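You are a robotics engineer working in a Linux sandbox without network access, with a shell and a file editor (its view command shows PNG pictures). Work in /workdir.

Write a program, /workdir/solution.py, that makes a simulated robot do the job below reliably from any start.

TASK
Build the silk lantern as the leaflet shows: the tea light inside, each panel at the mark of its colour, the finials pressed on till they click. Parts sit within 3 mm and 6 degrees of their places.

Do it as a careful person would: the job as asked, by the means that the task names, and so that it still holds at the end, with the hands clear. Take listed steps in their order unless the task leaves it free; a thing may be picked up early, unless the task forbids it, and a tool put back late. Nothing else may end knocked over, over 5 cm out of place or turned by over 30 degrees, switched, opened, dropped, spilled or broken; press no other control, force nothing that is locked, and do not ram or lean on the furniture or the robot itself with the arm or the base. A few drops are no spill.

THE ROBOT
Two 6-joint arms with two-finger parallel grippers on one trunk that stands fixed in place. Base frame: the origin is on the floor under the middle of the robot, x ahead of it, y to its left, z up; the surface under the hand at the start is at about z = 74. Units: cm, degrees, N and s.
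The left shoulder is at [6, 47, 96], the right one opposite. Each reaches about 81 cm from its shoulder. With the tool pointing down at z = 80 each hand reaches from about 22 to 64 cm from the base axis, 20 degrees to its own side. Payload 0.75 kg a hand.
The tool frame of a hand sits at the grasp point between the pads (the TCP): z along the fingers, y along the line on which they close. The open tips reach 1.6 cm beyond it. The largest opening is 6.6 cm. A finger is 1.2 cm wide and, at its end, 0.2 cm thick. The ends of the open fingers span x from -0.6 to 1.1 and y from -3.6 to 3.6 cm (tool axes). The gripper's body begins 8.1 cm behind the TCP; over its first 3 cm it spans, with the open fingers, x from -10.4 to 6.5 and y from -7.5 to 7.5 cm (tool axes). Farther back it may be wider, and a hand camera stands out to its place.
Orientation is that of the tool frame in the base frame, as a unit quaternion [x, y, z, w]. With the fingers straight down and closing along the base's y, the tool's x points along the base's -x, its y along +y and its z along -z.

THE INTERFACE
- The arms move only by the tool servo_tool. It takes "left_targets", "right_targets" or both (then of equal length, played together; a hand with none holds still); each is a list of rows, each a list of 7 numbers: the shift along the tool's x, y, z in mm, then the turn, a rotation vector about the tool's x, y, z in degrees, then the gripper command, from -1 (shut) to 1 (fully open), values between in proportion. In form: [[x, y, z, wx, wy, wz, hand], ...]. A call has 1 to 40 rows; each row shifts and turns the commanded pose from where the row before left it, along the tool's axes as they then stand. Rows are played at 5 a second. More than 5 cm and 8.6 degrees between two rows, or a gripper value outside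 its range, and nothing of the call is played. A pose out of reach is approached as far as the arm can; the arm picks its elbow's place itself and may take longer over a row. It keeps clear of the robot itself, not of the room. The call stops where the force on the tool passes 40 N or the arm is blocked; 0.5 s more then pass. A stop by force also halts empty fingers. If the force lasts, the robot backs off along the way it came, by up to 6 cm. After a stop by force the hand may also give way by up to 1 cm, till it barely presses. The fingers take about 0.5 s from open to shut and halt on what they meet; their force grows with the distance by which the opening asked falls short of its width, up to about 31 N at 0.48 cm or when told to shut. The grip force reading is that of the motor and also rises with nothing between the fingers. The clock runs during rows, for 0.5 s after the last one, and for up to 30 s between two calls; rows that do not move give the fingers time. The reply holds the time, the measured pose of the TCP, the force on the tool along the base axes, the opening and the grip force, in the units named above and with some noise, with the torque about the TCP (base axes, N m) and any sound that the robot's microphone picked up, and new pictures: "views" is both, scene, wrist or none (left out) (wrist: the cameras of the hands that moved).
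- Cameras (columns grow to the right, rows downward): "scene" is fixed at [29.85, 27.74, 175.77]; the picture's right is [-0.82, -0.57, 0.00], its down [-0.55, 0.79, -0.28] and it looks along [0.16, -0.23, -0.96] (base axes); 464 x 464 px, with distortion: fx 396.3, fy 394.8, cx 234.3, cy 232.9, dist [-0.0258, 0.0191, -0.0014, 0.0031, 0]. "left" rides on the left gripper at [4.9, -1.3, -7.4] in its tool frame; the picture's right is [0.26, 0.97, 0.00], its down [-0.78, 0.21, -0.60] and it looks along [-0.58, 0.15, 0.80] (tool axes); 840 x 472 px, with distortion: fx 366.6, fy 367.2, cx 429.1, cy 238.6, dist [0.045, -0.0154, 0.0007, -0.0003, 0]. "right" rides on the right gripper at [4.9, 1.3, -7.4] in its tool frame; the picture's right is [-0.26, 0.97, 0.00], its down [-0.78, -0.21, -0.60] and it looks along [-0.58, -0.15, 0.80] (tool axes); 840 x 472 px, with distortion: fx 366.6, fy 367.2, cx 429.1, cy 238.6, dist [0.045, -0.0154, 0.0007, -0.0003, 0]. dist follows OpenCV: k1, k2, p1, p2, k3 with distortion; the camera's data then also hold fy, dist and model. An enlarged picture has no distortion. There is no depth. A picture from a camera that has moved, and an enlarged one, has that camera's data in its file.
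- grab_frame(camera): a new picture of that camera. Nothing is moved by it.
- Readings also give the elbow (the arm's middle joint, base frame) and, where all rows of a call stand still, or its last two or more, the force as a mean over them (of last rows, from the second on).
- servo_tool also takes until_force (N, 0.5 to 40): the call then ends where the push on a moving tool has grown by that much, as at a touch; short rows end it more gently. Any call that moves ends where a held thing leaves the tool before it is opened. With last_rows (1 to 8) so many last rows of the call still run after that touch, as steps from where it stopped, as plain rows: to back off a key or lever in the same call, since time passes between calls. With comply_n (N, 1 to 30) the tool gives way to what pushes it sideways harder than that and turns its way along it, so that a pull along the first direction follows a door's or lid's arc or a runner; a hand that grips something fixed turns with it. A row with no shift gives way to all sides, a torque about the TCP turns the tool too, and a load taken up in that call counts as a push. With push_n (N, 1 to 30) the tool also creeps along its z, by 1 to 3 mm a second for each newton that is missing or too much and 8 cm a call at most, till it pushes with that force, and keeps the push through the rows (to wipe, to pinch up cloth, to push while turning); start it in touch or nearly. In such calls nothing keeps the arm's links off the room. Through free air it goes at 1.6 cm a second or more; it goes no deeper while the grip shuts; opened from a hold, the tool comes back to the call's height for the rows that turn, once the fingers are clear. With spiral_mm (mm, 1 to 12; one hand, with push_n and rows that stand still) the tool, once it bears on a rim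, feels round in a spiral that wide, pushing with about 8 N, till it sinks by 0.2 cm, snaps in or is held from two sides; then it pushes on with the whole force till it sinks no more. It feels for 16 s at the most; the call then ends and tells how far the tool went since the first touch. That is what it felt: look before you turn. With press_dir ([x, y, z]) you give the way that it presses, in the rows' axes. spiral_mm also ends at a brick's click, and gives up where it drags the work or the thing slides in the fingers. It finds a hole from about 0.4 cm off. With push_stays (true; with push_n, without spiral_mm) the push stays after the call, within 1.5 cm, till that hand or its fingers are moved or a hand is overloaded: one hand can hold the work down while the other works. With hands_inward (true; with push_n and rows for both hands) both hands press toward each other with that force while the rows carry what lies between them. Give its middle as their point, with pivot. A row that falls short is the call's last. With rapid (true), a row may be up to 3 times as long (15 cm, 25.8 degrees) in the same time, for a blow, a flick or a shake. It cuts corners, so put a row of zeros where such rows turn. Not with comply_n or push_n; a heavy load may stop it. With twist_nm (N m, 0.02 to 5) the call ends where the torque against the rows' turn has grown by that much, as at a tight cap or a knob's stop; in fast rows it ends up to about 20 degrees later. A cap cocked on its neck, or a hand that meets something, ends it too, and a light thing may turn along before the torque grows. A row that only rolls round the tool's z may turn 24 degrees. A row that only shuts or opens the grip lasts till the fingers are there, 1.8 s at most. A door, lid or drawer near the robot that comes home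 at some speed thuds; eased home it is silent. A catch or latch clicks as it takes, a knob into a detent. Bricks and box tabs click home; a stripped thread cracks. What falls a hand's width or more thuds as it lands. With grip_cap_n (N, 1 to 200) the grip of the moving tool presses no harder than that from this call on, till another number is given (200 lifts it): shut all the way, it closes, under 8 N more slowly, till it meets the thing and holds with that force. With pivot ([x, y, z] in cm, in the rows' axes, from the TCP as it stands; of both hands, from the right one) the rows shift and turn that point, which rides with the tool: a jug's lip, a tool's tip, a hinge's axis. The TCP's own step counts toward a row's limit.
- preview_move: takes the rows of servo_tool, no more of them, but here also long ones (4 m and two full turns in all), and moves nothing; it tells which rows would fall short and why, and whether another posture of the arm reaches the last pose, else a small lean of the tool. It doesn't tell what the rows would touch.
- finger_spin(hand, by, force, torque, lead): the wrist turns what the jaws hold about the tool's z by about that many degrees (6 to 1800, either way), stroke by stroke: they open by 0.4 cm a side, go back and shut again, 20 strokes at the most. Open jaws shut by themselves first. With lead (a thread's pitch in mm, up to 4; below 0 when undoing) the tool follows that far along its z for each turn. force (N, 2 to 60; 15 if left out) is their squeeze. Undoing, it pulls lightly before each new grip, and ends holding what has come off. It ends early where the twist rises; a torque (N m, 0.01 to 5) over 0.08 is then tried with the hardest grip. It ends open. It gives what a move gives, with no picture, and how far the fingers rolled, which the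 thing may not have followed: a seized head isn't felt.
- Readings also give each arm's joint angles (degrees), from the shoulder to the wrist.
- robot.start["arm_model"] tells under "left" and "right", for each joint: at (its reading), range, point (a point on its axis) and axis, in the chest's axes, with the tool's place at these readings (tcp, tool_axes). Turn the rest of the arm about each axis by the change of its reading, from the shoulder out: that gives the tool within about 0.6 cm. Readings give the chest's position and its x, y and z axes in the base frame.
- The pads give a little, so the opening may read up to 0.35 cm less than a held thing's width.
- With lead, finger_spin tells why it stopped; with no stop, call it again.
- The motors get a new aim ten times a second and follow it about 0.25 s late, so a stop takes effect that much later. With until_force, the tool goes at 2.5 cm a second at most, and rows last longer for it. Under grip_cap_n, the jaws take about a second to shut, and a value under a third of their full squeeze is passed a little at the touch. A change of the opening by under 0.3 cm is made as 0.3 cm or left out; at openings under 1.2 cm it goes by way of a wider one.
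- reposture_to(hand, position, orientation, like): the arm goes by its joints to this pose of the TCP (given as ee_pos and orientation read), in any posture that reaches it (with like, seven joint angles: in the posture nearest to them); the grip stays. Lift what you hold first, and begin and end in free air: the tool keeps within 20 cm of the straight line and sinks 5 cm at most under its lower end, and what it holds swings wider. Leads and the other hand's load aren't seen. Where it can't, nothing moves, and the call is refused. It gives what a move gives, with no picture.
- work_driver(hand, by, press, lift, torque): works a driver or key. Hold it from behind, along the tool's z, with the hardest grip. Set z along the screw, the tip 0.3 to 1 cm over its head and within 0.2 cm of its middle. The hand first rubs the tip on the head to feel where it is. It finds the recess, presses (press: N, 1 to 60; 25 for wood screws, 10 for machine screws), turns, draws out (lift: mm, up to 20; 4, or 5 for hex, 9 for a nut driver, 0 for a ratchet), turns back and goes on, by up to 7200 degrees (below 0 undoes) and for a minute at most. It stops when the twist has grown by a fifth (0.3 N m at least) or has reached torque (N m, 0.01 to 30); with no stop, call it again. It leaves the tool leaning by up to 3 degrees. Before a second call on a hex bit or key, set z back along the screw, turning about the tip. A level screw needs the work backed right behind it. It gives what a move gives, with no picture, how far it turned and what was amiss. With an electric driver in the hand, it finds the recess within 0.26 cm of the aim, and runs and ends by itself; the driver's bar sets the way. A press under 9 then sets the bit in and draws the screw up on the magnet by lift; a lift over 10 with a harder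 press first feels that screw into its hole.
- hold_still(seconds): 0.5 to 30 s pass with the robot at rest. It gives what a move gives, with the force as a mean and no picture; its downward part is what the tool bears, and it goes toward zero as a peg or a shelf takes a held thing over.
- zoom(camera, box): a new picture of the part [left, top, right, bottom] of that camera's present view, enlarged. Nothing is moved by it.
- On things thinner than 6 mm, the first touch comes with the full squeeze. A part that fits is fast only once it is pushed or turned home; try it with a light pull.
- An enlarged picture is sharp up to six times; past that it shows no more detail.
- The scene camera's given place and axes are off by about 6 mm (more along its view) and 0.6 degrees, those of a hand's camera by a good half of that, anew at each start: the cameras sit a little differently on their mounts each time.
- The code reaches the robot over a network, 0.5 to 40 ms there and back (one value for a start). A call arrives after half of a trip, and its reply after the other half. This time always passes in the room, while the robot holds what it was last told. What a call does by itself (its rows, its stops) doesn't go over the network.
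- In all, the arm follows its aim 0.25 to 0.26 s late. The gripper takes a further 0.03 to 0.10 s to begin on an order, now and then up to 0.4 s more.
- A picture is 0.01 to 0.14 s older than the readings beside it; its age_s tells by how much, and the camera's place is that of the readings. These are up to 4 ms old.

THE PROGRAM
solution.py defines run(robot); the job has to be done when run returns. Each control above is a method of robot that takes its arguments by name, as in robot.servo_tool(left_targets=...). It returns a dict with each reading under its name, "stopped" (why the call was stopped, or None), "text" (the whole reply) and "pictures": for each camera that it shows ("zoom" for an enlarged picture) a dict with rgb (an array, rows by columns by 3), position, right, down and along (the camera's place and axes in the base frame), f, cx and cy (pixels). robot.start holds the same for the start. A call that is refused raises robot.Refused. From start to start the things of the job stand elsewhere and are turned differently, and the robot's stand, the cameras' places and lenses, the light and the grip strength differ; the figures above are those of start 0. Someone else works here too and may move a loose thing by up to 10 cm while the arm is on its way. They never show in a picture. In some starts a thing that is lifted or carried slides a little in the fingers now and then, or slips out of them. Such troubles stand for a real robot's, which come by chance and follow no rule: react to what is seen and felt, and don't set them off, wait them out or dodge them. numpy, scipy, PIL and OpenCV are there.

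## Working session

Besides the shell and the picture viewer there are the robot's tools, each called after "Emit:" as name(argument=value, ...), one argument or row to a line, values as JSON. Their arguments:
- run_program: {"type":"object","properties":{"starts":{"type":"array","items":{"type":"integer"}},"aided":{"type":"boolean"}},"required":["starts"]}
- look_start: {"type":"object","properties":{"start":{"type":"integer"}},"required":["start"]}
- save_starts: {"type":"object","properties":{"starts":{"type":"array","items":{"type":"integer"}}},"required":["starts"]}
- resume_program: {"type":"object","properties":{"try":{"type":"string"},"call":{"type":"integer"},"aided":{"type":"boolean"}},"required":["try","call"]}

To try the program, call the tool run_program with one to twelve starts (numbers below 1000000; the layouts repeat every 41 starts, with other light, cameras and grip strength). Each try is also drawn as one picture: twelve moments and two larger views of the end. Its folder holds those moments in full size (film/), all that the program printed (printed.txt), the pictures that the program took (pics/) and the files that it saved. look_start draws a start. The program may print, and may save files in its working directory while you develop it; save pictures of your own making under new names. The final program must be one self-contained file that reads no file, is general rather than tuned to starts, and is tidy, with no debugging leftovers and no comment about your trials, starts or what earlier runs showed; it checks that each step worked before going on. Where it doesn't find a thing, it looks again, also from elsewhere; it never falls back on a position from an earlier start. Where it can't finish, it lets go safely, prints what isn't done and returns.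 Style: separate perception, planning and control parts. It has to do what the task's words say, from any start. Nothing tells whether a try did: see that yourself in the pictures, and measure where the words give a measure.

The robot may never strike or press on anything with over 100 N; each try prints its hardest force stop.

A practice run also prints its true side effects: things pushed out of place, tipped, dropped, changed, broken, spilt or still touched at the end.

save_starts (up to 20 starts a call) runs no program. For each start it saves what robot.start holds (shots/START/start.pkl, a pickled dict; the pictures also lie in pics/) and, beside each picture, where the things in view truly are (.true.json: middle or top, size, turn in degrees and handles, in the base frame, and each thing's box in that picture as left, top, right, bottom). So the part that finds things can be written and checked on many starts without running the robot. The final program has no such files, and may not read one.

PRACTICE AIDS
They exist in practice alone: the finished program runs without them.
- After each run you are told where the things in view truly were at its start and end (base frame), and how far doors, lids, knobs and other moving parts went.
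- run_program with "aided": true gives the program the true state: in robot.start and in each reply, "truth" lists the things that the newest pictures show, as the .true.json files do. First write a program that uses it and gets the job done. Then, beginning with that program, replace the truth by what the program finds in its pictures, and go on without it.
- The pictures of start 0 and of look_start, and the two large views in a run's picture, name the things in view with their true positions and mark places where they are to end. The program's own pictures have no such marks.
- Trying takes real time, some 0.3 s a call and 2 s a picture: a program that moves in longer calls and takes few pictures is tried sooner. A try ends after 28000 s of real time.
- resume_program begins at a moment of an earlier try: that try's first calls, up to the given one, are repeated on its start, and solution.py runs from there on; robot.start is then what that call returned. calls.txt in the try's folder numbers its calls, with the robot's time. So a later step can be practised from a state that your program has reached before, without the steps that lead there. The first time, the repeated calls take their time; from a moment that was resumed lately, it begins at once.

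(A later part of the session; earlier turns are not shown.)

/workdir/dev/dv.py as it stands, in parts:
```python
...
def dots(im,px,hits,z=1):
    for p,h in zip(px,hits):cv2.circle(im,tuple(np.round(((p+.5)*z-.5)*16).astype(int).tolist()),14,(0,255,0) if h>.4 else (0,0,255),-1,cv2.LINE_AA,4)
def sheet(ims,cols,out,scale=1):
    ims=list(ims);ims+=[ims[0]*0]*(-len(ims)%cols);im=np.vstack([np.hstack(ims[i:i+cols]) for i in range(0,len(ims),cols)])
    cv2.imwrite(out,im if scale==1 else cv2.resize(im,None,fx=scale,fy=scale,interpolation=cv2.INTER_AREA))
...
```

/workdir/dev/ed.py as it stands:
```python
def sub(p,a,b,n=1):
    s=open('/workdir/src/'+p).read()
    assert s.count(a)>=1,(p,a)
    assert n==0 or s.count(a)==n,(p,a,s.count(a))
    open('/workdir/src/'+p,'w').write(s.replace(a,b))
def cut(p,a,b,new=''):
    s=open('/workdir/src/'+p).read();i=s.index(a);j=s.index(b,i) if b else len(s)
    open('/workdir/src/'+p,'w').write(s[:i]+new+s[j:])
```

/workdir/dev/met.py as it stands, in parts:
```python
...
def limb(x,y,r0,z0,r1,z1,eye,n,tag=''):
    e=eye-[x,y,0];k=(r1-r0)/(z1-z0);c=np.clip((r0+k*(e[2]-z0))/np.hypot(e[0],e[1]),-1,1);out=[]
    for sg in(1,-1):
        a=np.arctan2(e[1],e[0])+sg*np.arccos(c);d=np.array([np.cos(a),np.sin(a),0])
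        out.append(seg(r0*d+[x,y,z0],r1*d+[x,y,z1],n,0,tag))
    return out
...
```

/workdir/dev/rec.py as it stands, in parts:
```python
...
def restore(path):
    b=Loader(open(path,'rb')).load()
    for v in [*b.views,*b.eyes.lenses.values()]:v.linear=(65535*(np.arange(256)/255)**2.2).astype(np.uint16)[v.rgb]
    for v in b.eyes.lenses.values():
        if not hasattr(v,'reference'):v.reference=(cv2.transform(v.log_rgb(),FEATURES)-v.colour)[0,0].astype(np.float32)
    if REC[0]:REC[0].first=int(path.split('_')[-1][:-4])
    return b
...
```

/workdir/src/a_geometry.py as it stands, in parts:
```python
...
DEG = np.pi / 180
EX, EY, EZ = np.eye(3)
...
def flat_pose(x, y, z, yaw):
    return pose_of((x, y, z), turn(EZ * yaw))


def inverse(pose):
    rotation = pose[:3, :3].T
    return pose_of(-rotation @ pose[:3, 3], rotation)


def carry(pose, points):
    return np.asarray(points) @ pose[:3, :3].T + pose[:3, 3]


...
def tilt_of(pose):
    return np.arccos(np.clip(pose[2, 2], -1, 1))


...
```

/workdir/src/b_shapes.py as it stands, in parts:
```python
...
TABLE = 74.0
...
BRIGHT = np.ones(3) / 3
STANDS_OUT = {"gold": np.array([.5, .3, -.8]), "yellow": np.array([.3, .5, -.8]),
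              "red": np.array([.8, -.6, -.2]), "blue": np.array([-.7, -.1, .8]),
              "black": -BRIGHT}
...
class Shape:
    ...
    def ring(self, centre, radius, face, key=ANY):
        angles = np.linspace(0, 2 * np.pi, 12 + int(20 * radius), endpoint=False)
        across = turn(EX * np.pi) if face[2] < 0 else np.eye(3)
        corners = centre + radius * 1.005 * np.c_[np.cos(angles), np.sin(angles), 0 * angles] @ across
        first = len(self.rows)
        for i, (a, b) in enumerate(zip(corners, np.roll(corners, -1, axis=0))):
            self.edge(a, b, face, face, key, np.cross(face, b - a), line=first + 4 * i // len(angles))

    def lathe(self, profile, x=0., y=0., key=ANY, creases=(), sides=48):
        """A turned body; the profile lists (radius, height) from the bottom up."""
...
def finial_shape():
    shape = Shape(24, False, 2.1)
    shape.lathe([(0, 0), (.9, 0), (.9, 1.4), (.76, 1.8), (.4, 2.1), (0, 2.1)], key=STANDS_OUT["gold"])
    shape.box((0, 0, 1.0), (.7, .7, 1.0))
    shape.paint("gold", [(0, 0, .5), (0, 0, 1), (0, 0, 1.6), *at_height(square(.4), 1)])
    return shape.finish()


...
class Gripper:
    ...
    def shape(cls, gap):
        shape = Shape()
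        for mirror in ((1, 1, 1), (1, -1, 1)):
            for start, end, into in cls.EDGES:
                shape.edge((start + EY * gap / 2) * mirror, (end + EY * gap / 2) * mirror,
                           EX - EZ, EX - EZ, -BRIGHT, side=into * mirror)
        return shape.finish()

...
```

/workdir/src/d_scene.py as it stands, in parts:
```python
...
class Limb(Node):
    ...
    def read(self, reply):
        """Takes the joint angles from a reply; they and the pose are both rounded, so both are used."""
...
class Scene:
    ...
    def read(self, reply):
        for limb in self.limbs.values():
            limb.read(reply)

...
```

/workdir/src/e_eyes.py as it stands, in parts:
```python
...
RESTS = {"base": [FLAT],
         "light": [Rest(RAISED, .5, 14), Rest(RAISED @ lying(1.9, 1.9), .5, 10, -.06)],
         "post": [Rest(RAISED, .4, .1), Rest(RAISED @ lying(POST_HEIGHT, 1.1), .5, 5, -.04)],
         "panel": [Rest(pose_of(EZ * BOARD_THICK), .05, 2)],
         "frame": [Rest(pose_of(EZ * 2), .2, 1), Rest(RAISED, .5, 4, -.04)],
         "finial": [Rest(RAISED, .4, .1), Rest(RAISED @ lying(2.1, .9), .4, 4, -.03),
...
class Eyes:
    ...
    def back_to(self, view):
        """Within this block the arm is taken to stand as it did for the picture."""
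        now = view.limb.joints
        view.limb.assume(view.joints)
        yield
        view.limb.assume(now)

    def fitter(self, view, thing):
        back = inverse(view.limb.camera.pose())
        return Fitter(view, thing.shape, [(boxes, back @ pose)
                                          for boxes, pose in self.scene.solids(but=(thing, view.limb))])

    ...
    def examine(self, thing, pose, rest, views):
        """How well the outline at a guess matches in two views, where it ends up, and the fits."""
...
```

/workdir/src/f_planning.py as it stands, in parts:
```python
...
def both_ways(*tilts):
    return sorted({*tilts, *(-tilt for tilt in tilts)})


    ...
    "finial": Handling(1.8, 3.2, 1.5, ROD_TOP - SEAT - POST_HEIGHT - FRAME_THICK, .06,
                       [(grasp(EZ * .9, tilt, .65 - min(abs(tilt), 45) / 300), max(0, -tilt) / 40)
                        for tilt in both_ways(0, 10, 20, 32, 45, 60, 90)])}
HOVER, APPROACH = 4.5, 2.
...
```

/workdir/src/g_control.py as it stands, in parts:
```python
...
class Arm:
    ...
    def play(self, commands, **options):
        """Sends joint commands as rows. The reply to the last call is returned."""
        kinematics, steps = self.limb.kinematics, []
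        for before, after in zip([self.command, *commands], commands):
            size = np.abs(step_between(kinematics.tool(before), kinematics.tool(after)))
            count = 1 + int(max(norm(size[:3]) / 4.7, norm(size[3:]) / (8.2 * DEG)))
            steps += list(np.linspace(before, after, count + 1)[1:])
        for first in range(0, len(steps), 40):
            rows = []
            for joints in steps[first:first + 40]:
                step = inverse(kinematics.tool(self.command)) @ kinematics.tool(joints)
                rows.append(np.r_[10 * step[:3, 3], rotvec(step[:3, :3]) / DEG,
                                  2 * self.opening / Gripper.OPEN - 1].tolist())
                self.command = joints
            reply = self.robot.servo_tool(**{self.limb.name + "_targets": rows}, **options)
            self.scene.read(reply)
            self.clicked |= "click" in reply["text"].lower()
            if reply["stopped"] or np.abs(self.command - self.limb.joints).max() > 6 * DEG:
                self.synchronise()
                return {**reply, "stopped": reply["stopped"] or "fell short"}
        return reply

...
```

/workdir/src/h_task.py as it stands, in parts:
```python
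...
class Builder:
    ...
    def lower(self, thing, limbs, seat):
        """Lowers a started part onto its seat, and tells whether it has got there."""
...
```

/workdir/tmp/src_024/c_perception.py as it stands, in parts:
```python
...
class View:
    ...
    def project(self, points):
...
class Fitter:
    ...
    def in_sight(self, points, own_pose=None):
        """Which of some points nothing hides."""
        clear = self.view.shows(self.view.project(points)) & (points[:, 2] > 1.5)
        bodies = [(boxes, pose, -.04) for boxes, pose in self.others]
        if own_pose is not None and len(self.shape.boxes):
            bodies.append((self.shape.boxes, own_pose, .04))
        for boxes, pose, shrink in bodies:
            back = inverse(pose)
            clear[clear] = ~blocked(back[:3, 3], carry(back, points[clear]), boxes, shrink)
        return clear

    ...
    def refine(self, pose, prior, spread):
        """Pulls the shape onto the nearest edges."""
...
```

```bash
cd /workdir && grep -v -E "  fit | home | reach |CHECKPOINT|drift|STUDY" runs/025_start1025/notes.txt | cut -c1-200 | sed -n 1,140p
```

```text
27 t60.2 search 0 ['finial'] [[ 60. -37.  75.] [ 61. -36.  75.]]
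39 t110.4 search 1 [] []
39 t110.4 slide left [35.49 -2.73] -63.33 19.83
50 t136.4 gap 0.52
56 t150.9 slid [ 0.27  1.43 -0.   -0.    0.    0.19]
99 t265.8 search 0 [] []
108 t289.4 PLAN finial [ 52.56 -36.46  75.9 ] right tilt 20.0 [0.65 0.   1.8 ] 0 1.01
122 t322.2 gap 1.62
122 t322.2 held [-2.1 -0.1  1.1 -0.9 -0.5 -0.3]
123 t323.7 watch [37.74 15.12 95.48] [-0.13 -0.77 -0.62]
154 t367.9 thread [-0.4  0.2 -1.4 -0.4  0.1  0.2] [0.9 1.3 6.3] 2.6
155 t368.8 thread [-0.4  0.2 -1.5 -0.4  0.1  0.2] [-1.6 -3.7  7.1] 2.6
156 t369.7 thread [ 0.8  1.3 -1.2 -0.  -0.1  0.1] [ 2.5  2.1 10.6] 2.6
183 t394.0 thread [-0.5  0.3 -1.4 -0.2 -0.  -0.3] [ 0.3 -0.1  7.4] 2.1
197 t406.7 thread [-0.1 -0.6 -0.1 -0.5  0.4  0. ] [-1.6 -1.9  1.9] 2.8
198 t407.6 thread [ 0.8  0.3 -1.2 -0.2  0.2 -0. ] [1.  1.  6.7] 2.8
199 t408.5 thread [ 1.   1.1 -1.6  0.1  0.2 -0.1] [ 2.8  5.1 11.2] 2.8
221 t429.3 thread [ 0.9 -0.6 -1.8  0.3 -0.1 -0.2] [0.7 1.  2.7] 2.9
222 t430.2 thread [ 1.  -0.2 -2.3  0.5 -0.2 -0.3] [1.  0.4 7.5] 2.9
234 t442.2 thread [ 0.1  1.1  0.7  0.1 -0.1  0.1] [ 0.5 -0.4  8.4] 2.9
244 t452.1 thread [-0.3  0.4 -1.1 -0.  -0.4  0.3] [1.1 0.7 2.8] 2.4
245 t453.0 thread [ 0.1  0.9 -1.1  0.1 -0.5  0.3] [ 0.9 -0.8  6.2] 2.4
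246 t453.9 thread [ 0.2  1.5 -1.1  0.2 -0.6  0.3] [ 0.  -2.7  6.9] 2.4
247 t454.9 thread [ 0.8  2.1 -1.   0.4 -0.7  0.2] [ 1.3  0.8 10. ] 2.4
263 t469.9 thread [-1.1  0.9  0.7 -0.1 -0.1  0. ] [2.  2.2 1.3] 1.2
264 t470.9 thread [-0.6  1.4  0.4 -0.  -0.2 -0. ] [1.2 2.2 1.3] 1.2
265 t471.8 thread [-0.6  0.7 -1.1 -0.  -0.1 -0.1] [1.5 0.6 6.6] 1.2
288 t493.3 thread [-0.4  0.3 -1.   0.1 -0.1  0. ] [0.6 1.  3. ] 2.3
289 t494.3 thread [-0.1  0.4 -1.2  0.2 -0.1 -0.1] [-0.6  0.8  5.9] 2.3
290 t495.2 thread [ 1.2  1.  -1.5  0.5 -0.3 -0.2] [2.4 2.  9.4] 2.3
291 t496.9 TROUBLE the finial does not go in
291 t496.9 PLAN finial [37.23  6.28 90.  ] right tilt 26.55 [0.61 0.02 1.76] 0 0.84
291 t496.9 watch [38.2  15.74 96.07] [-0.12 -0.78 -0.62]
310 t515.7 thread [-0.5 -0.5 -1.  -0.  -0.2  0.1] [ 0.  -0.2  2.5] 1.9
311 t516.7 thread [-0.2 -0.5 -1.9  0.  -0.3  0.2] [-1.5 -1.7  6.2] 1.9
312 t517.6 thread [ 1.   0.1 -1.9  0.3 -0.4 -0. ] [1.5 1.  9.1] 1.9
328 t532.5 thread [ 0.9  0.5 -0.6 -0.1  0.2  0.1] [-0.4 -0.6  1.9] 2.3
329 t533.5 thread [ 1.2  1.  -0.8  0.1  0.1  0. ] [-1.3 -1.9  6.3] 2.3
330 t534.5 thread [ 1.4  1.  -0.7  0.1  0.1  0. ] [-2.4 -4.5  7.4] 2.3
345 t549.1 thread [-0.  -0.1 -1.5 -0.3 -0.1  0.3] [-1.7 -4.   4.3] 3.0
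346 t550.0 thread [ 1.2  0.5 -1.5  0.  -0.2  0.2] [1.6 0.5 7.1] 3.0
347 t550.9 thread [ 1.7  1.2 -1.6  0.4 -0.3  0.1] [ 1.8  1.  11.2] 3.0
363 t566.0 thread [-1.1 -0.6 -2.1 -0.2  0.3  0. ] [-1.3 -1.9  4.8] 2.5
364 t566.9 thread [-0.5 -0.1 -1.8 -0.1  0.2 -0.1] [ 0.2 -1.   5.7] 2.5
365 t567.9 thread [ 0.1  0.4 -1.8  0.1  0.  -0.1] [-0.2 -1.9  8.7] 2.5
385 t586.0 thread [ 0.1  0.   0.7 -0.2  0.1 -0. ] [-1.7 -2.5  2. ] 1.0
386 t587.0 thread [ 0.3  0.1 -0.8 -0.1 -0.  -0. ] [-0.5  0.5  2.8] 1.0
387 t587.9 thread [ 0.4  0.3 -1.4 -0.  -0.  -0.1] [ 0.1 -0.6  5.7] 1.0
410 t609.3 thread [ 0.4  0.  -0.9  0.  -0.  -0.1] [0.9 1.  3.2] 2.1
411 t610.2 thread [ 0.5 -0.  -1.6  0.1 -0.  -0.1] [0.5 0.4 6.2] 2.1
412 t611.1 thread [ 0.9  0.3 -1.6  0.2 -0.1 -0.1] [0.4 0.7 6.7] 2.1
424 t622.9 thread [-0.2 -0.2 -1.  -0.2 -0.2  0. ] [0.8 1.2 2.6] 2.9
425 t623.9 thread [-0.2 -0.1 -2.  -0.1 -0.2  0. ] [0.  0.6 4. ] 2.9
426 t624.8 thread [-0.1 -0.1 -2.  -0.  -0.1 -0.1] [-3.9 -4.5  5.8] 2.9
427 t625.7 thread [ 0.7  0.5 -1.8  0.2 -0.3 -0.1] [0.8 0.7 5.6] 2.9
428 t626.6 thread [ 1.8  1.2 -1.6  0.4 -0.4 -0.2] [ 0.9 -0.6  8.1] 2.9
447 t644.9 thread [ 0.2 -0.3 -1.5 -0.3 -0.  -0.3] [-0.3 -2.5  4.5] 3.6
448 t645.8 thread [ 0.7  0.2 -1.4 -0.1 -0.2 -0.2] [-0.3 -0.2  6.3] 3.6
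449 t646.7 thread [ 1.   0.8 -1.4  0.1 -0.1 -0.2] [ 0.1 -1.7  6.9] 3.6
450 t647.6 thread [ 1.9  1.6 -1.5  0.4 -0.3 -0.3] [ 0.  -1.1  9.4] 3.6
451 t649.4 TROUBLE the finial does not go in
451 t649.4 PLAN finial [37.44  6.38 90.16] right tilt 29.9 [0.63 0.03 1.64] 0 1.03
451 t649.4 watch [38.22 15.76 96.11] [-0.12 -0.78 -0.62]
462 t661.9 thread [ 0.3 -0.   0.4  0.2  0.4  0. ] [0.7 1.  2.4] 2.4
463 t662.8 thread [-0.5 -0.2 -2.   0.1  0.5  0. ] [-1.2 -2.   3. ] 2.4
464 t663.7 thread [-0.2  0.1 -2.2  0.2  0.4  0. ] [ 0.8 -2.1  5.1] 2.4
465 t664.7 thread [ 0.9  0.3 -2.4  0.3  0.2  0.1] [ 1.  -1.   5.3] 2.4
466 t665.6 thread [ 0.9 -0.2 -6.3  0.   0.2  0. ] [ 1.2 -1.3  2.7] 2.4
469 t668.1 entered [-0.7 -1.6 -9.3 -1.1  0.2  0.5] [0.51 0.6  2.6 ]
473 t672.6 lowered [ 0.1 -1.8  0.  -3.7 -0.   0.5] [ 1.12 -0.53  9.09]
474 t674.3 press 11.71 0.2 [ 0.9 -0.1  8.4] False
475 t675.2 press 11.72 0.41 [ 0.  -3.1  9.2] False
476 t676.1 press 11.75 0.64 [-1.3 -4.2 10.4] False
477 t677.1 TEXT heard: snap
477 t677.1 press 11.65 0.74 [-1.  -4.1 10.6] False
478 t678.0 press 11.66 0.95 [ 0.3 -1.8 11.2] False
479 t678.9 press 11.66 1.14 [ 0.3 -1.3 13.7] False
480 t679.8 press 11.67 1.35 [-0.9 -3.1 13.8] False
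481 t680.8 press 11.68 1.56 [-2.1 -5.4 14.9] False
486 t687.1 RESULT finial [0.87 0.44] [([36.9, 6.4, 86.8], -29.0, 0)]
486 t687.1 PLAN finial [ 51.89 -28.8   75.71] right tilt 20.0 [0.65 0.   1.8 ] 0 0.93
499 t708.4 gap 1.71
499 t708.4 held [-1.5 -0.1  1.2  0.2 -0.3  0.5]
500 t709.9 watch [42.98  7.53 95.79] [ 0.02 -0.75 -0.66]
531 t743.1 thread [ 0.7 -1.2 -0.8  0.2 -0.1  0.3] [1.1 1.  3.2] 3.5
532 t744.0 thread [ 0.1 -1.4 -3.4  0.2  0.   0.1] [1.3 2.5 3.1] 3.5
535 t746.7 entered [-0.1 -0.9 -8.1  0.1  0.2  0.5] [1.23 1.69 3.18]
540 t751.8 lowered [ 0.4 -0.2  0.7  0.4  0.2  0.4] [-1.24 -1.73  9.13]
541 t753.5 press 11.78 0.19 [-2.8 -4.   9.4] False
542 t754.4 press 11.79 0.4 [-0.5 -0.8  9.2] False
543 t755.4 press 11.77 0.57 [-0.2 -0.8 10.5] False
544 t756.3 TEXT heard: snap
544 t756.3 press 11.71 0.71 [-0.3 -0.8 14. ] False
545 t757.2 press 11.7 0.9 [ 0.1 -2.2 14. ] False
546 t758.1 press 11.68 1.08 [-3.4 -4.5 15.1] False
547 t759.1 press 11.67 1.27 [-1.  -2.7 15.4] False
548 t760.0 press 11.62 1.41 [ 1.9 -0.6 17.1] False
549 t760.9 press 11.57 1.56 [ 1.  -0.9 18.2] False
554 t767.2 RESULT finial [6.31 0.53] [([43.1, -1.6, 86.8], 77.0, 0)]
554 t767.2 PLAN finial [43.19 -1.8  86.15] right tilt 10.0 [0.47 0.   1.87] 0 0.5
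564 t785.5 gap 1.68
564 t785.5 held [ 0.9 -0.5 -0.8 -0.1  0.3  0. ]
565 t787.4 watch [45.41  8.44 93.67] [-0.26 -0.88 -0.4 ]
571 t808.3 TROUBLE the base is not where it was
578 t831.1 search 0 ['base'] [[36. -1. 80.]]
584 t842.7 search 1 ['base'] [[36. -1. 80.]]
590 t863.2 search 2 ['base'] [[ 36.  -1.  80.] [ 72. -18.  80.]]
596 t875.8 search 3 ['base'] [[ 36.  -1.  80.] [ 72. -18.  80.]]
596 t875.8 TROUBLE the base is not to be found
602 t890.4 search 0 ['base'] [[ 36.  -1.  80.] [ 72. -18.  80.]]
608 t902.8 search 1 ['base'] [[ 36.  -1.  80.] [ 72. -18.  80.]]
614 t920.4 search 2 ['base'] [[ 36.  -1.  80.] [ 72. -18.  80.]]
620 t933.5 search 3 ['base'] [[ 36.  -1.  80.] [ 72. -18.  80.]]
620 t933.5 TROUBLE the base is not to be found
626 t947.3 search 0 ['base'] [[ 36.  -1.  80.] [ 72. -18.  80.]]
632 t961.1 search 1 ['base'] [[ 36.  -1.  80.] [ 72. -18.  80.]]
638 t980.0 search 2 ['base'] [[ 36.  -1.  80.] [ 72. -17.  80.]]
644 t994.2 search 3 ['base'] [[ 36.  -1.  80.] [ 72. -18.  80.]]
644 t994.2 TROUBLE the base is not to be found
650 t1009.5 search 0 ['base'] [[ 36.  -1.  80.] [ 72. -18.  80.]]
656 t1025.8 search 1 ['base'] [[ 36.  -1.  80.] [ 71. -18.  80.]]
662 t1038.8 search 2 ['base'] [[ 36.  -1.  80.] [ 72. -18.  80.]]
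668 t1050.8 search 3 ['base'] [[ 36.  -1.  80.] [ 72. -16.  80.]]
668 t1050.8 TROUBLE the base is not to be found
674 t1064.1 search 0 ['base'] [[ 36.  -1.  80.] [ 71. -18.  80.]]
680 t1081.2 search 1 ['base'] [[ 36.  -1.  80.] [ 71. -18.  80.]]
686 t1093.7 search 2 ['base'] [[ 36.  -1.  80.] [ 72. -18.  80.]]
692 t1108.5 search 3 ['base'] [[ 36.  -1.  80.] [ 72. -18.  80.]]
692 t1108.5 TROUBLE the base is not to be found
698 t1125.8 search 0 ['base'] [[ 36.  -1.  80.] [ 72. -18.  80.]]
704 t1138.7 search 1 ['base'] [[ 36.  -1.  80.] [ 72. -18.  80.]]
710 t1151.3 search 2 ['base'] [[ 36.  -1.  80.] [ 72. -20.  80.]]
716 t1166.9 search 3 ['base'] [[ 36.  -1.  80.] [ 71. -20.  80.]]
716 t1166.9 TROUBLE the base is not to be found
722 t1184.9 search 0 ['base'] [[ 36.  -1.  80.] [ 72. -18.  80.]]
728 t1198.5 search 1 ['base'] [[ 36.  -1.  80.] [ 72. -18.  80.]]
734 t1211.8 search 2 ['base'] [[ 36.  -1.  80.] [ 72. -18.  80.]]
740 t1232.6 search 3 ['base'] [[ 36.  -1.  80.] [ 72. -18.  80.]]
740 t1232.6 TROUBLE the base is not to be found
746 t1246.7 search 0 ['base'] [[ 36.  -1.  80.] [ 72. -18.  80.]]
```

```bash
cd /workdir && ls runs/025_start1025/raw_04[3-7]* runs/025_start1025/raw_05[0-4]* | tr '\n' ' '; python - <<'E'
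import cv2,numpy as np,glob
fs=sorted(glob.glob('/workdir/runs/025_start1025/raw_04[3-7]*'))[-6:]+sorted(glob.glob('/workdir/runs/025_start1025/raw_05[0-3]*'))[-6:]
ims=[]
for f in fs:
    im=cv2.imread(f)
    if 'left' in f: c=(429,130)
    else: c=(420,250)
    x,y=c[0]-100,c[1]-90
    t=cv2.resize(im[y:y+180,x:x+200],None,fx=2,fy=2,interpolation=cv2.INTER_CUBIC);cv2.putText(t,f[-14:],(3,15),0,.5,(0,0,255),1);ims.append(t)
cv2.imwrite('/workdir/tmp/a.png',np.vstack([np.hstack(ims[i:i+4]) for i in (0,4,8)]))
E
```

```text
runs/025_start1025/raw_0431_left.png runs/025_start1025/raw_0432_right.png runs/025_start1025/raw_0453_left.png runs/025_start1025/raw_0454_right.png runs/025_start1025/raw_0456_left.png runs/025_start1025/raw_0457_right.png runs/025_start1025/raw_0468_left.png runs/025_start1025/raw_0469_right.png runs/025_start1025/raw_0472_left.png runs/025_start1025/raw_0473_right.png runs/025_start1025/raw_0504_left.png runs/025_start1025/raw_0505_right.png runs/025_start1025/raw_0507_left.png runs/025_start1025/raw_0508_right.png runs/025_start1025/raw_0534_left.png runs/025_start1025/raw_0535_right.png runs/025_start1025/raw_0539_left.png runs/025_start1025/raw_0540_right.png 
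```

View /workdir/tmp/a.png

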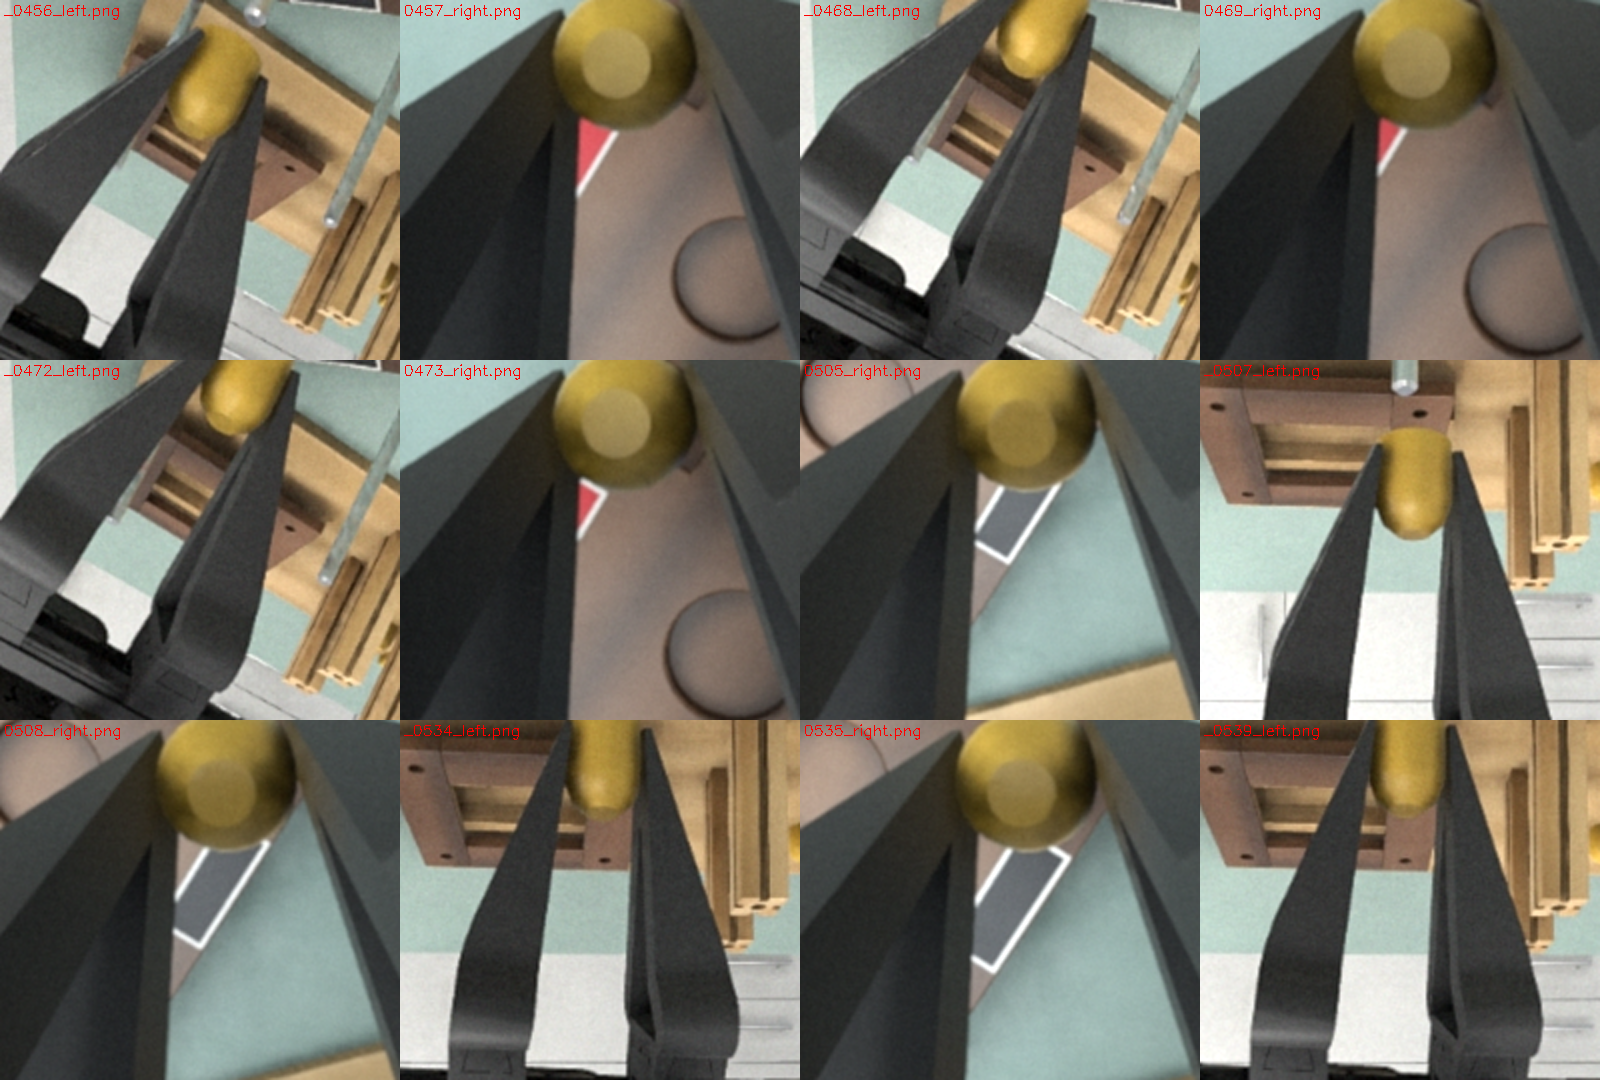

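```bash
cd /workdir && cp -r src tmp/src_025 && python - <<'E'
exec(open('dev/ed.py').read())
sub('b_shapes.py','''    shape.lathe([(0, 0), (.9, 0), (.9, 1.4), (.76, 1.8), (.4, 2.1), (0, 2.1)], key=STANDS_OUT["gold"])
''','''    shape.lathe([(0, 0), (.9, 0), (.9, 1.4), (.76, 1.8), (.4, 2.1), (0, 2.1)], key=STANDS_OUT["gold"], creases=(1, 4))
    shape.ring(EZ * 0, .33, -EZ, -BRIGHT)
''')
sub('f_planning.py','''max(0, -tilt) / 40)
                        for tilt in both_ways(0, 10, 20, 32, 45, 60, 90)])}''','''max(0, tilt + 20) / 30)
                        for tilt in both_ways(0, 10, 20, 32, 45, 60, 90, 110)])}''')
sub('g_control.py','''self.clicked |= "click" in reply["text"].lower()''','''self.clicked |= any(sound in str(reply.get("heard")) for sound in ("snap", "click"))''')
E
cat > tmp/t24.py <<'E'
exec(open('/workdir/dev/dv.py').read())
ims=[]
for run,n in(('025_start1025',93),('025_start1025',108),('025_start1040',85),('025_start1040',94),('025_start1040',109),('025_start1031',82),('025_start1025',66),('025_start1031',72)):
    b=restore('runs/%s/state_%d.pkl'%(run,max(int(f[6:-4]) for f in os.listdir('runs/'+run) if f.startswith('state_') and int(f[6:-4])<=n)));sc=b.scene;th=b.eyes.trials[0];th.shape=finial_shape();th.known=False
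    views=b.views[-3:];c=carry(b.eyes.trials[1][0].pose,th.shape.middle);t0=time.time();T=[]
    for k,rest in enumerate(RESTS['finial']):
        for yaw in range(0,360,30) if k else [0]:
            p=flat_pose(c[0],c[1],TABLE,yaw*DEG)@rest.pose
            m,pose,fits=b.eyes.examine(th,p,rest,views)
            T.append((round(m,2),k,yaw,round(tilt_of(pose)/DEG),round(np.arctan2(pose[1,2],pose[0,2])/DEG),[round(f.matched,2) for _,f in fits],pose,fits))
    T.sort(key=lambda t:-t[0]);print(run,n,'%.1fs'%(time.time()-t0),'up',[t[0] for t in T if t[1]==0]);[print('   ',*t[:6]) for t in T[:5]]
    row=[]
    for v in views:
        with b.eyes.back_to(v):
            cam=v.limb.camera;p=next((f.pose for w,f in T[0][7] if w is v),inverse(cam.pose())@T[0][6]);cc=v.project(carry(p,th.shape.middle));x,y=(cc-(40,40)).astype(int).clip(0);z=3
            im=cv2.resize(v.rgb[y:y+80,x:x+80,::-1],None,fx=z,fy=z,interpolation=cv2.INTER_CUBIC)
            f=b.eyes.fitter(v,th);f.refine(p,p,np.eye(6)*1e-10);dots(im,f.debug[0]-(x,y),f.debug[1],z)
            ims.append(cv2.resize(im,(240,240)))
sheet([ims[3*c+r] for r in range(3) for c in range(8)],8,'tmp/a.png')
E
python tmp/t24.py
```

```text
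025_start1025 93 5.3s up [0.0]
    0.68 1 0 90 -1 [np.float64(0.68), np.float64(0.68), np.float64(0.6)]
    0.68 1 30 90 -1 [np.float64(0.66), np.float64(0.69), np.float64(0.66)]
    0.68 1 330 90 -1 [np.float64(0.68), np.float64(0.69), np.float64(0.63)]
    0.66 1 300 91 -1 [np.float64(0.67), np.float64(0.65), np.float64(0.6)]
    0.64 2 0 90 -1 [np.float64(0.6), np.float64(0.67), np.float64(0.61)]
025_start1025 108 5.1s up [0.0]
    0.71 1 0 89 -1 [np.float64(0.68), np.float64(0.74), np.float64(0.67)]
    0.7 1 30 89 -1 [np.float64(0.67), np.float64(0.74), np.float64(0.66)]
    0.7 1 330 89 0 [np.float64(0.69), np.float64(0.72), np.float64(0.62)]
    0.69 1 210 75 -168 [np.float64(0.6), np.float64(0.78)]
    0.37 1 180 78 174 [np.float64(0.75)]
025_start1040 85 6.6s up [np.float64(0.32)]
    0.79 1 270 91 -99 [np.float64(0.56), np.float64(0.83), np.float64(0.74)]
    0.78 1 240 92 -99 [np.float64(0.8), np.float64(0.76)]
    0.76 2 270 92 -97 [np.float64(0.56), np.float64(0.75), np.float64(0.78)]
    0.73 2 210 91 -100 [np.float64(0.7), np.float64(0.76)]
    0.34 1 30 90 69 [np.float64(0.68)]
025_start1040 94 5.6s up [0.0]
    0.77 2 300 91 -71 [np.float64(0.75), np.float64(0.78), np.float64(0.62)]
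    0.74 1 270 91 -72 [np.float64(0.72), np.float64(0.76), np.float64(0.62)]
    0.74 1 300 91 -71 [np.float64(0.7), np.float64(0.78), np.float64(0.65)]
    0.61 2 330 111 -71 [np.float64(0.57), np.float64(0.65)]
    0.0 0 0 0 0 []
025_start1040 109 6.6s up [0.0]
    0.79 1 300 89 -71 [np.float64(0.81), np.float64(0.7), np.float64(0.76)]
    0.75 1 330 90 -71 [np.float64(0.73), np.float64(0.69), np.float64(0.77)]
    0.73 1 270 90 -71 [np.float64(0.76), np.float64(0.63), np.float64(0.7)]
    0.72 2 300 90 -72 [np.float64(0.72), np.float64(0.7), np.float64(0.73)]
    0.35 2 270 114 -74 [np.float64(0.7)]
025_start1031 82 5.9s up [0.0]
    0.9 2 270 125 -84 [np.float64(0.8), np.float64(0.98), np.float64(0.81)]
    0.86 2 240 125 -85 [np.float64(0.77), np.float64(0.91), np.float64(0.81)]
    0.86 2 300 125 -84 [np.float64(0.78), np.float64(0.94), np.float64(0.79)]
    0.86 2 330 125 -84 [np.float64(0.75), np.float64(0.94), np.float64(0.79)]
    0.33 1 210 82 -135 [np.float64(0.66)]
025_start1025 66 6.7s up [np.float64(0.88)]
    0.88 0 0 0 125 [np.float64(0.91), np.float64(0.82), np.float64(0.85)]
    0.58 2 210 133 157 [np.float64(0.55), np.float64(0.62)]
    0.38 1 330 93 -31 [np.float64(0.75)]
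    0.38 2 0 93 -30 [np.float64(0.75)]
    0.37 1 0 93 -29 [np.float64(0.73)]
025_start1031 72 6.5s up [np.float64(0.88)]
    0.88 0 0 0 -118 [np.float64(0.91), np.float64(0.85), np.float64(0.83)]
    0.57 1 180 88 141 [np.float64(0.58), np.float64(0.55)]
    0.37 2 300 100 -44 [np.float64(0.75)]
    0.37 2 330 104 -41 [np.float64(0.73)]
    0.35 1 60 87 42 [np.float64(0.7)]
```

View /workdir/tmp/a.png

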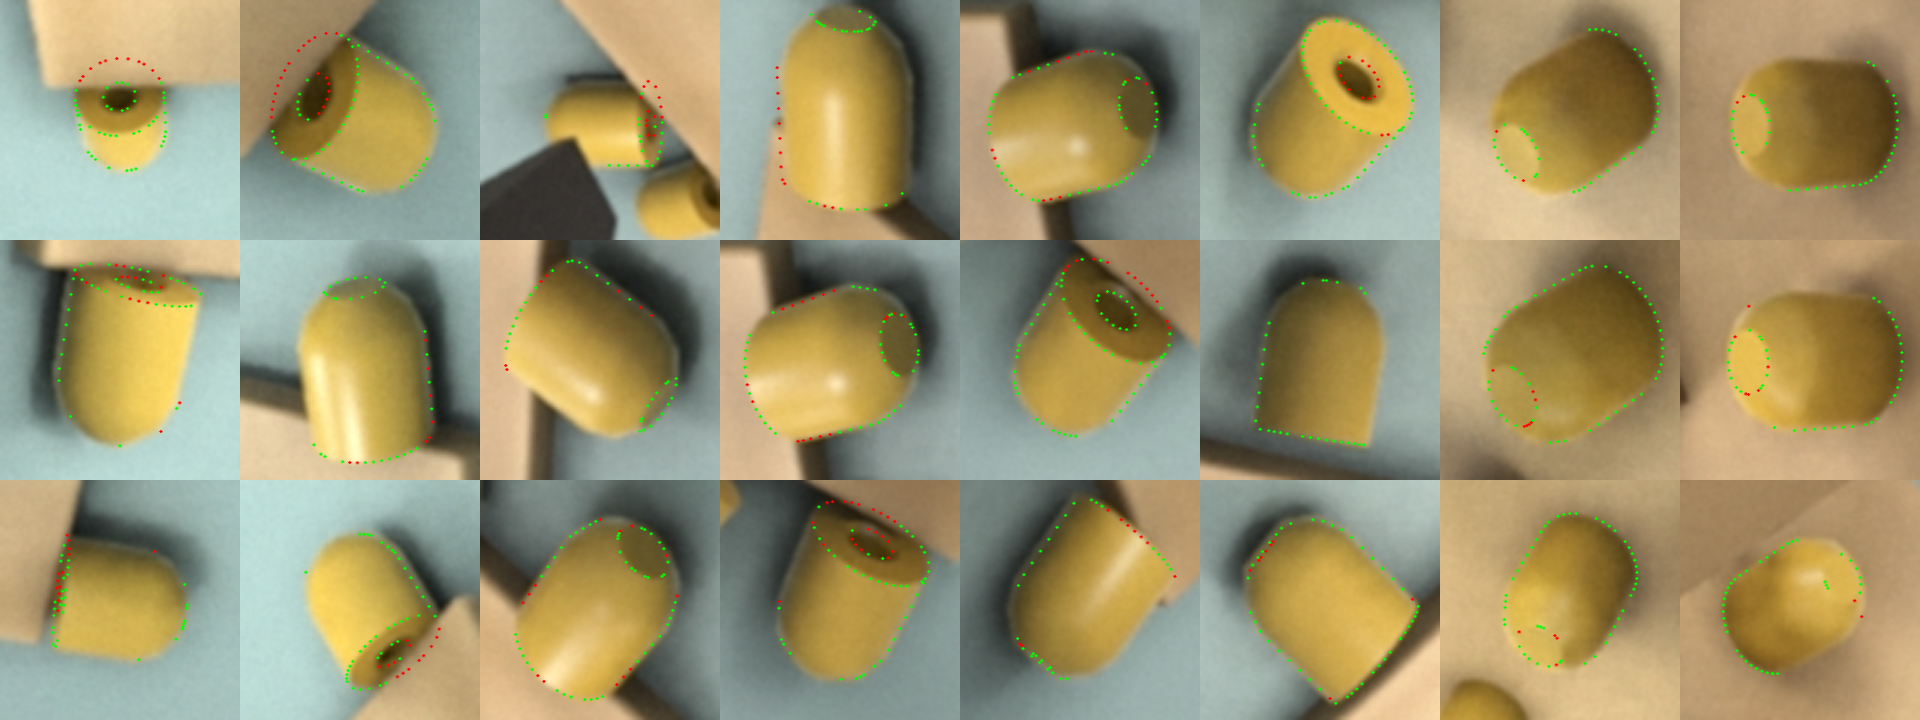

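```bash
cd /workdir && python - <<'E'
exec(open('dev/ed.py').read())
sub('b_shapes.py','''[(0, 0), (.9, 0), (.9, 1.4), (.76, 1.8), (.4, 2.1), (0, 2.1)], key=STANDS_OUT["gold"], creases=(1, 4))
    shape.ring(EZ * 0, .33, -EZ, -BRIGHT)''','''[(0, 0), (.89, 0), (.89, 1.4), (.75, 1.8), (.4, 2.1), (0, 2.1)], key=STANDS_OUT["gold"], creases=(1, 4))
    shape.ring(EZ * 0, .3, -EZ, -BRIGHT)''')
sub('c_perception.py','''if own_pose is not None and len(self.shape.boxes):''','''if own_pose is not None and len(self.shape.boxes) and not self.shape.round:''')
E
sed -i 's/range(0,360,30)/range(0,360,60)/' tmp/t24.py; python tmp/t24.py | sed 's/np.float64//g'
```

```text
025_start1025 93 4.4s up [0.0]
    0.74 1 0 90 -1 [(0.68), (0.76), (0.71)]
    0.73 2 0 90 -1 [(0.66), (0.77), (0.7)]
    0.72 1 300 90 -1 [(0.7), (0.74), (0.68)]
    0.7 1 60 90 -1 [(0.66), (0.7), (0.71)]
    0.3 1 180 79 178 [(0.6)]
025_start1025 108 4.1s up [0.0]
    0.74 1 0 91 -1 [(0.69), (0.79), (0.69)]
    0.31 1 180 78 173 [(0.61)]
    0.0 0 0 0 0 []
    0.0 1 60 90 60 []
    0.0 1 120 90 120 []
025_start1040 85 2.9s up [0.0]
    0.37 1 120 83 102 [(0.73)]
    0.34 1 60 84 100 [(0.69)]
    0.3 1 240 90 -128 [(0.59)]
    0.0 0 0 0 0 []
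    0.0 1 0 90 0 []
025_start1040 94 3.2s up [0.0]
    0.76 1 300 91 -70 [(0.78), (0.73), (0.68)]
    0.28 2 0 126 -29 [(0.56)]
    0.0 0 0 0 0 []
    0.0 1 0 90 0 []
    0.0 1 60 90 60 []
025_start1040 109 3.3s up [0.0]
    0.79 1 300 91 -72 [(0.82), (0.69), (0.76)]
    0.78 2 300 91 -71 [(0.8), (0.67), (0.76)]
    0.0 0 0 0 0 []
    0.0 1 0 90 0 []
    0.0 1 60 90 60 []
025_start1031 82 3.6s up [0.0]
    0.87 2 240 125 -84 [(0.78), (0.92), (0.82)]
    0.86 2 300 125 -84 [(0.8), (0.93), (0.76)]
    0.38 1 240 85 -131 [(0.76)]
    0.0 0 0 0 0 []
    0.0 1 0 90 0 []
025_start1025 66 4.0s up [(0.92)]
    0.92 0 0 0 127 [(0.93), (0.9), (0.84)]
    0.39 1 300 93 -30 [(0.78)]
    0.38 1 0 93 -29 [(0.77)]
    0.34 2 300 106 -33 [(0.69)]
    0.3 1 120 91 154 [(0.59)]
025_start1031 72 4.6s up [(0.87)]
    0.87 0 0 0 112 [(0.87), (0.84), (0.87)]
    0.57 1 180 88 141 [(0.58), (0.56)]
    0.36 1 300 91 -42 [(0.72)]
    0.33 2 300 130 -44 [(0.66)]
    0.3 1 120 87 135 [(0.6)]
```

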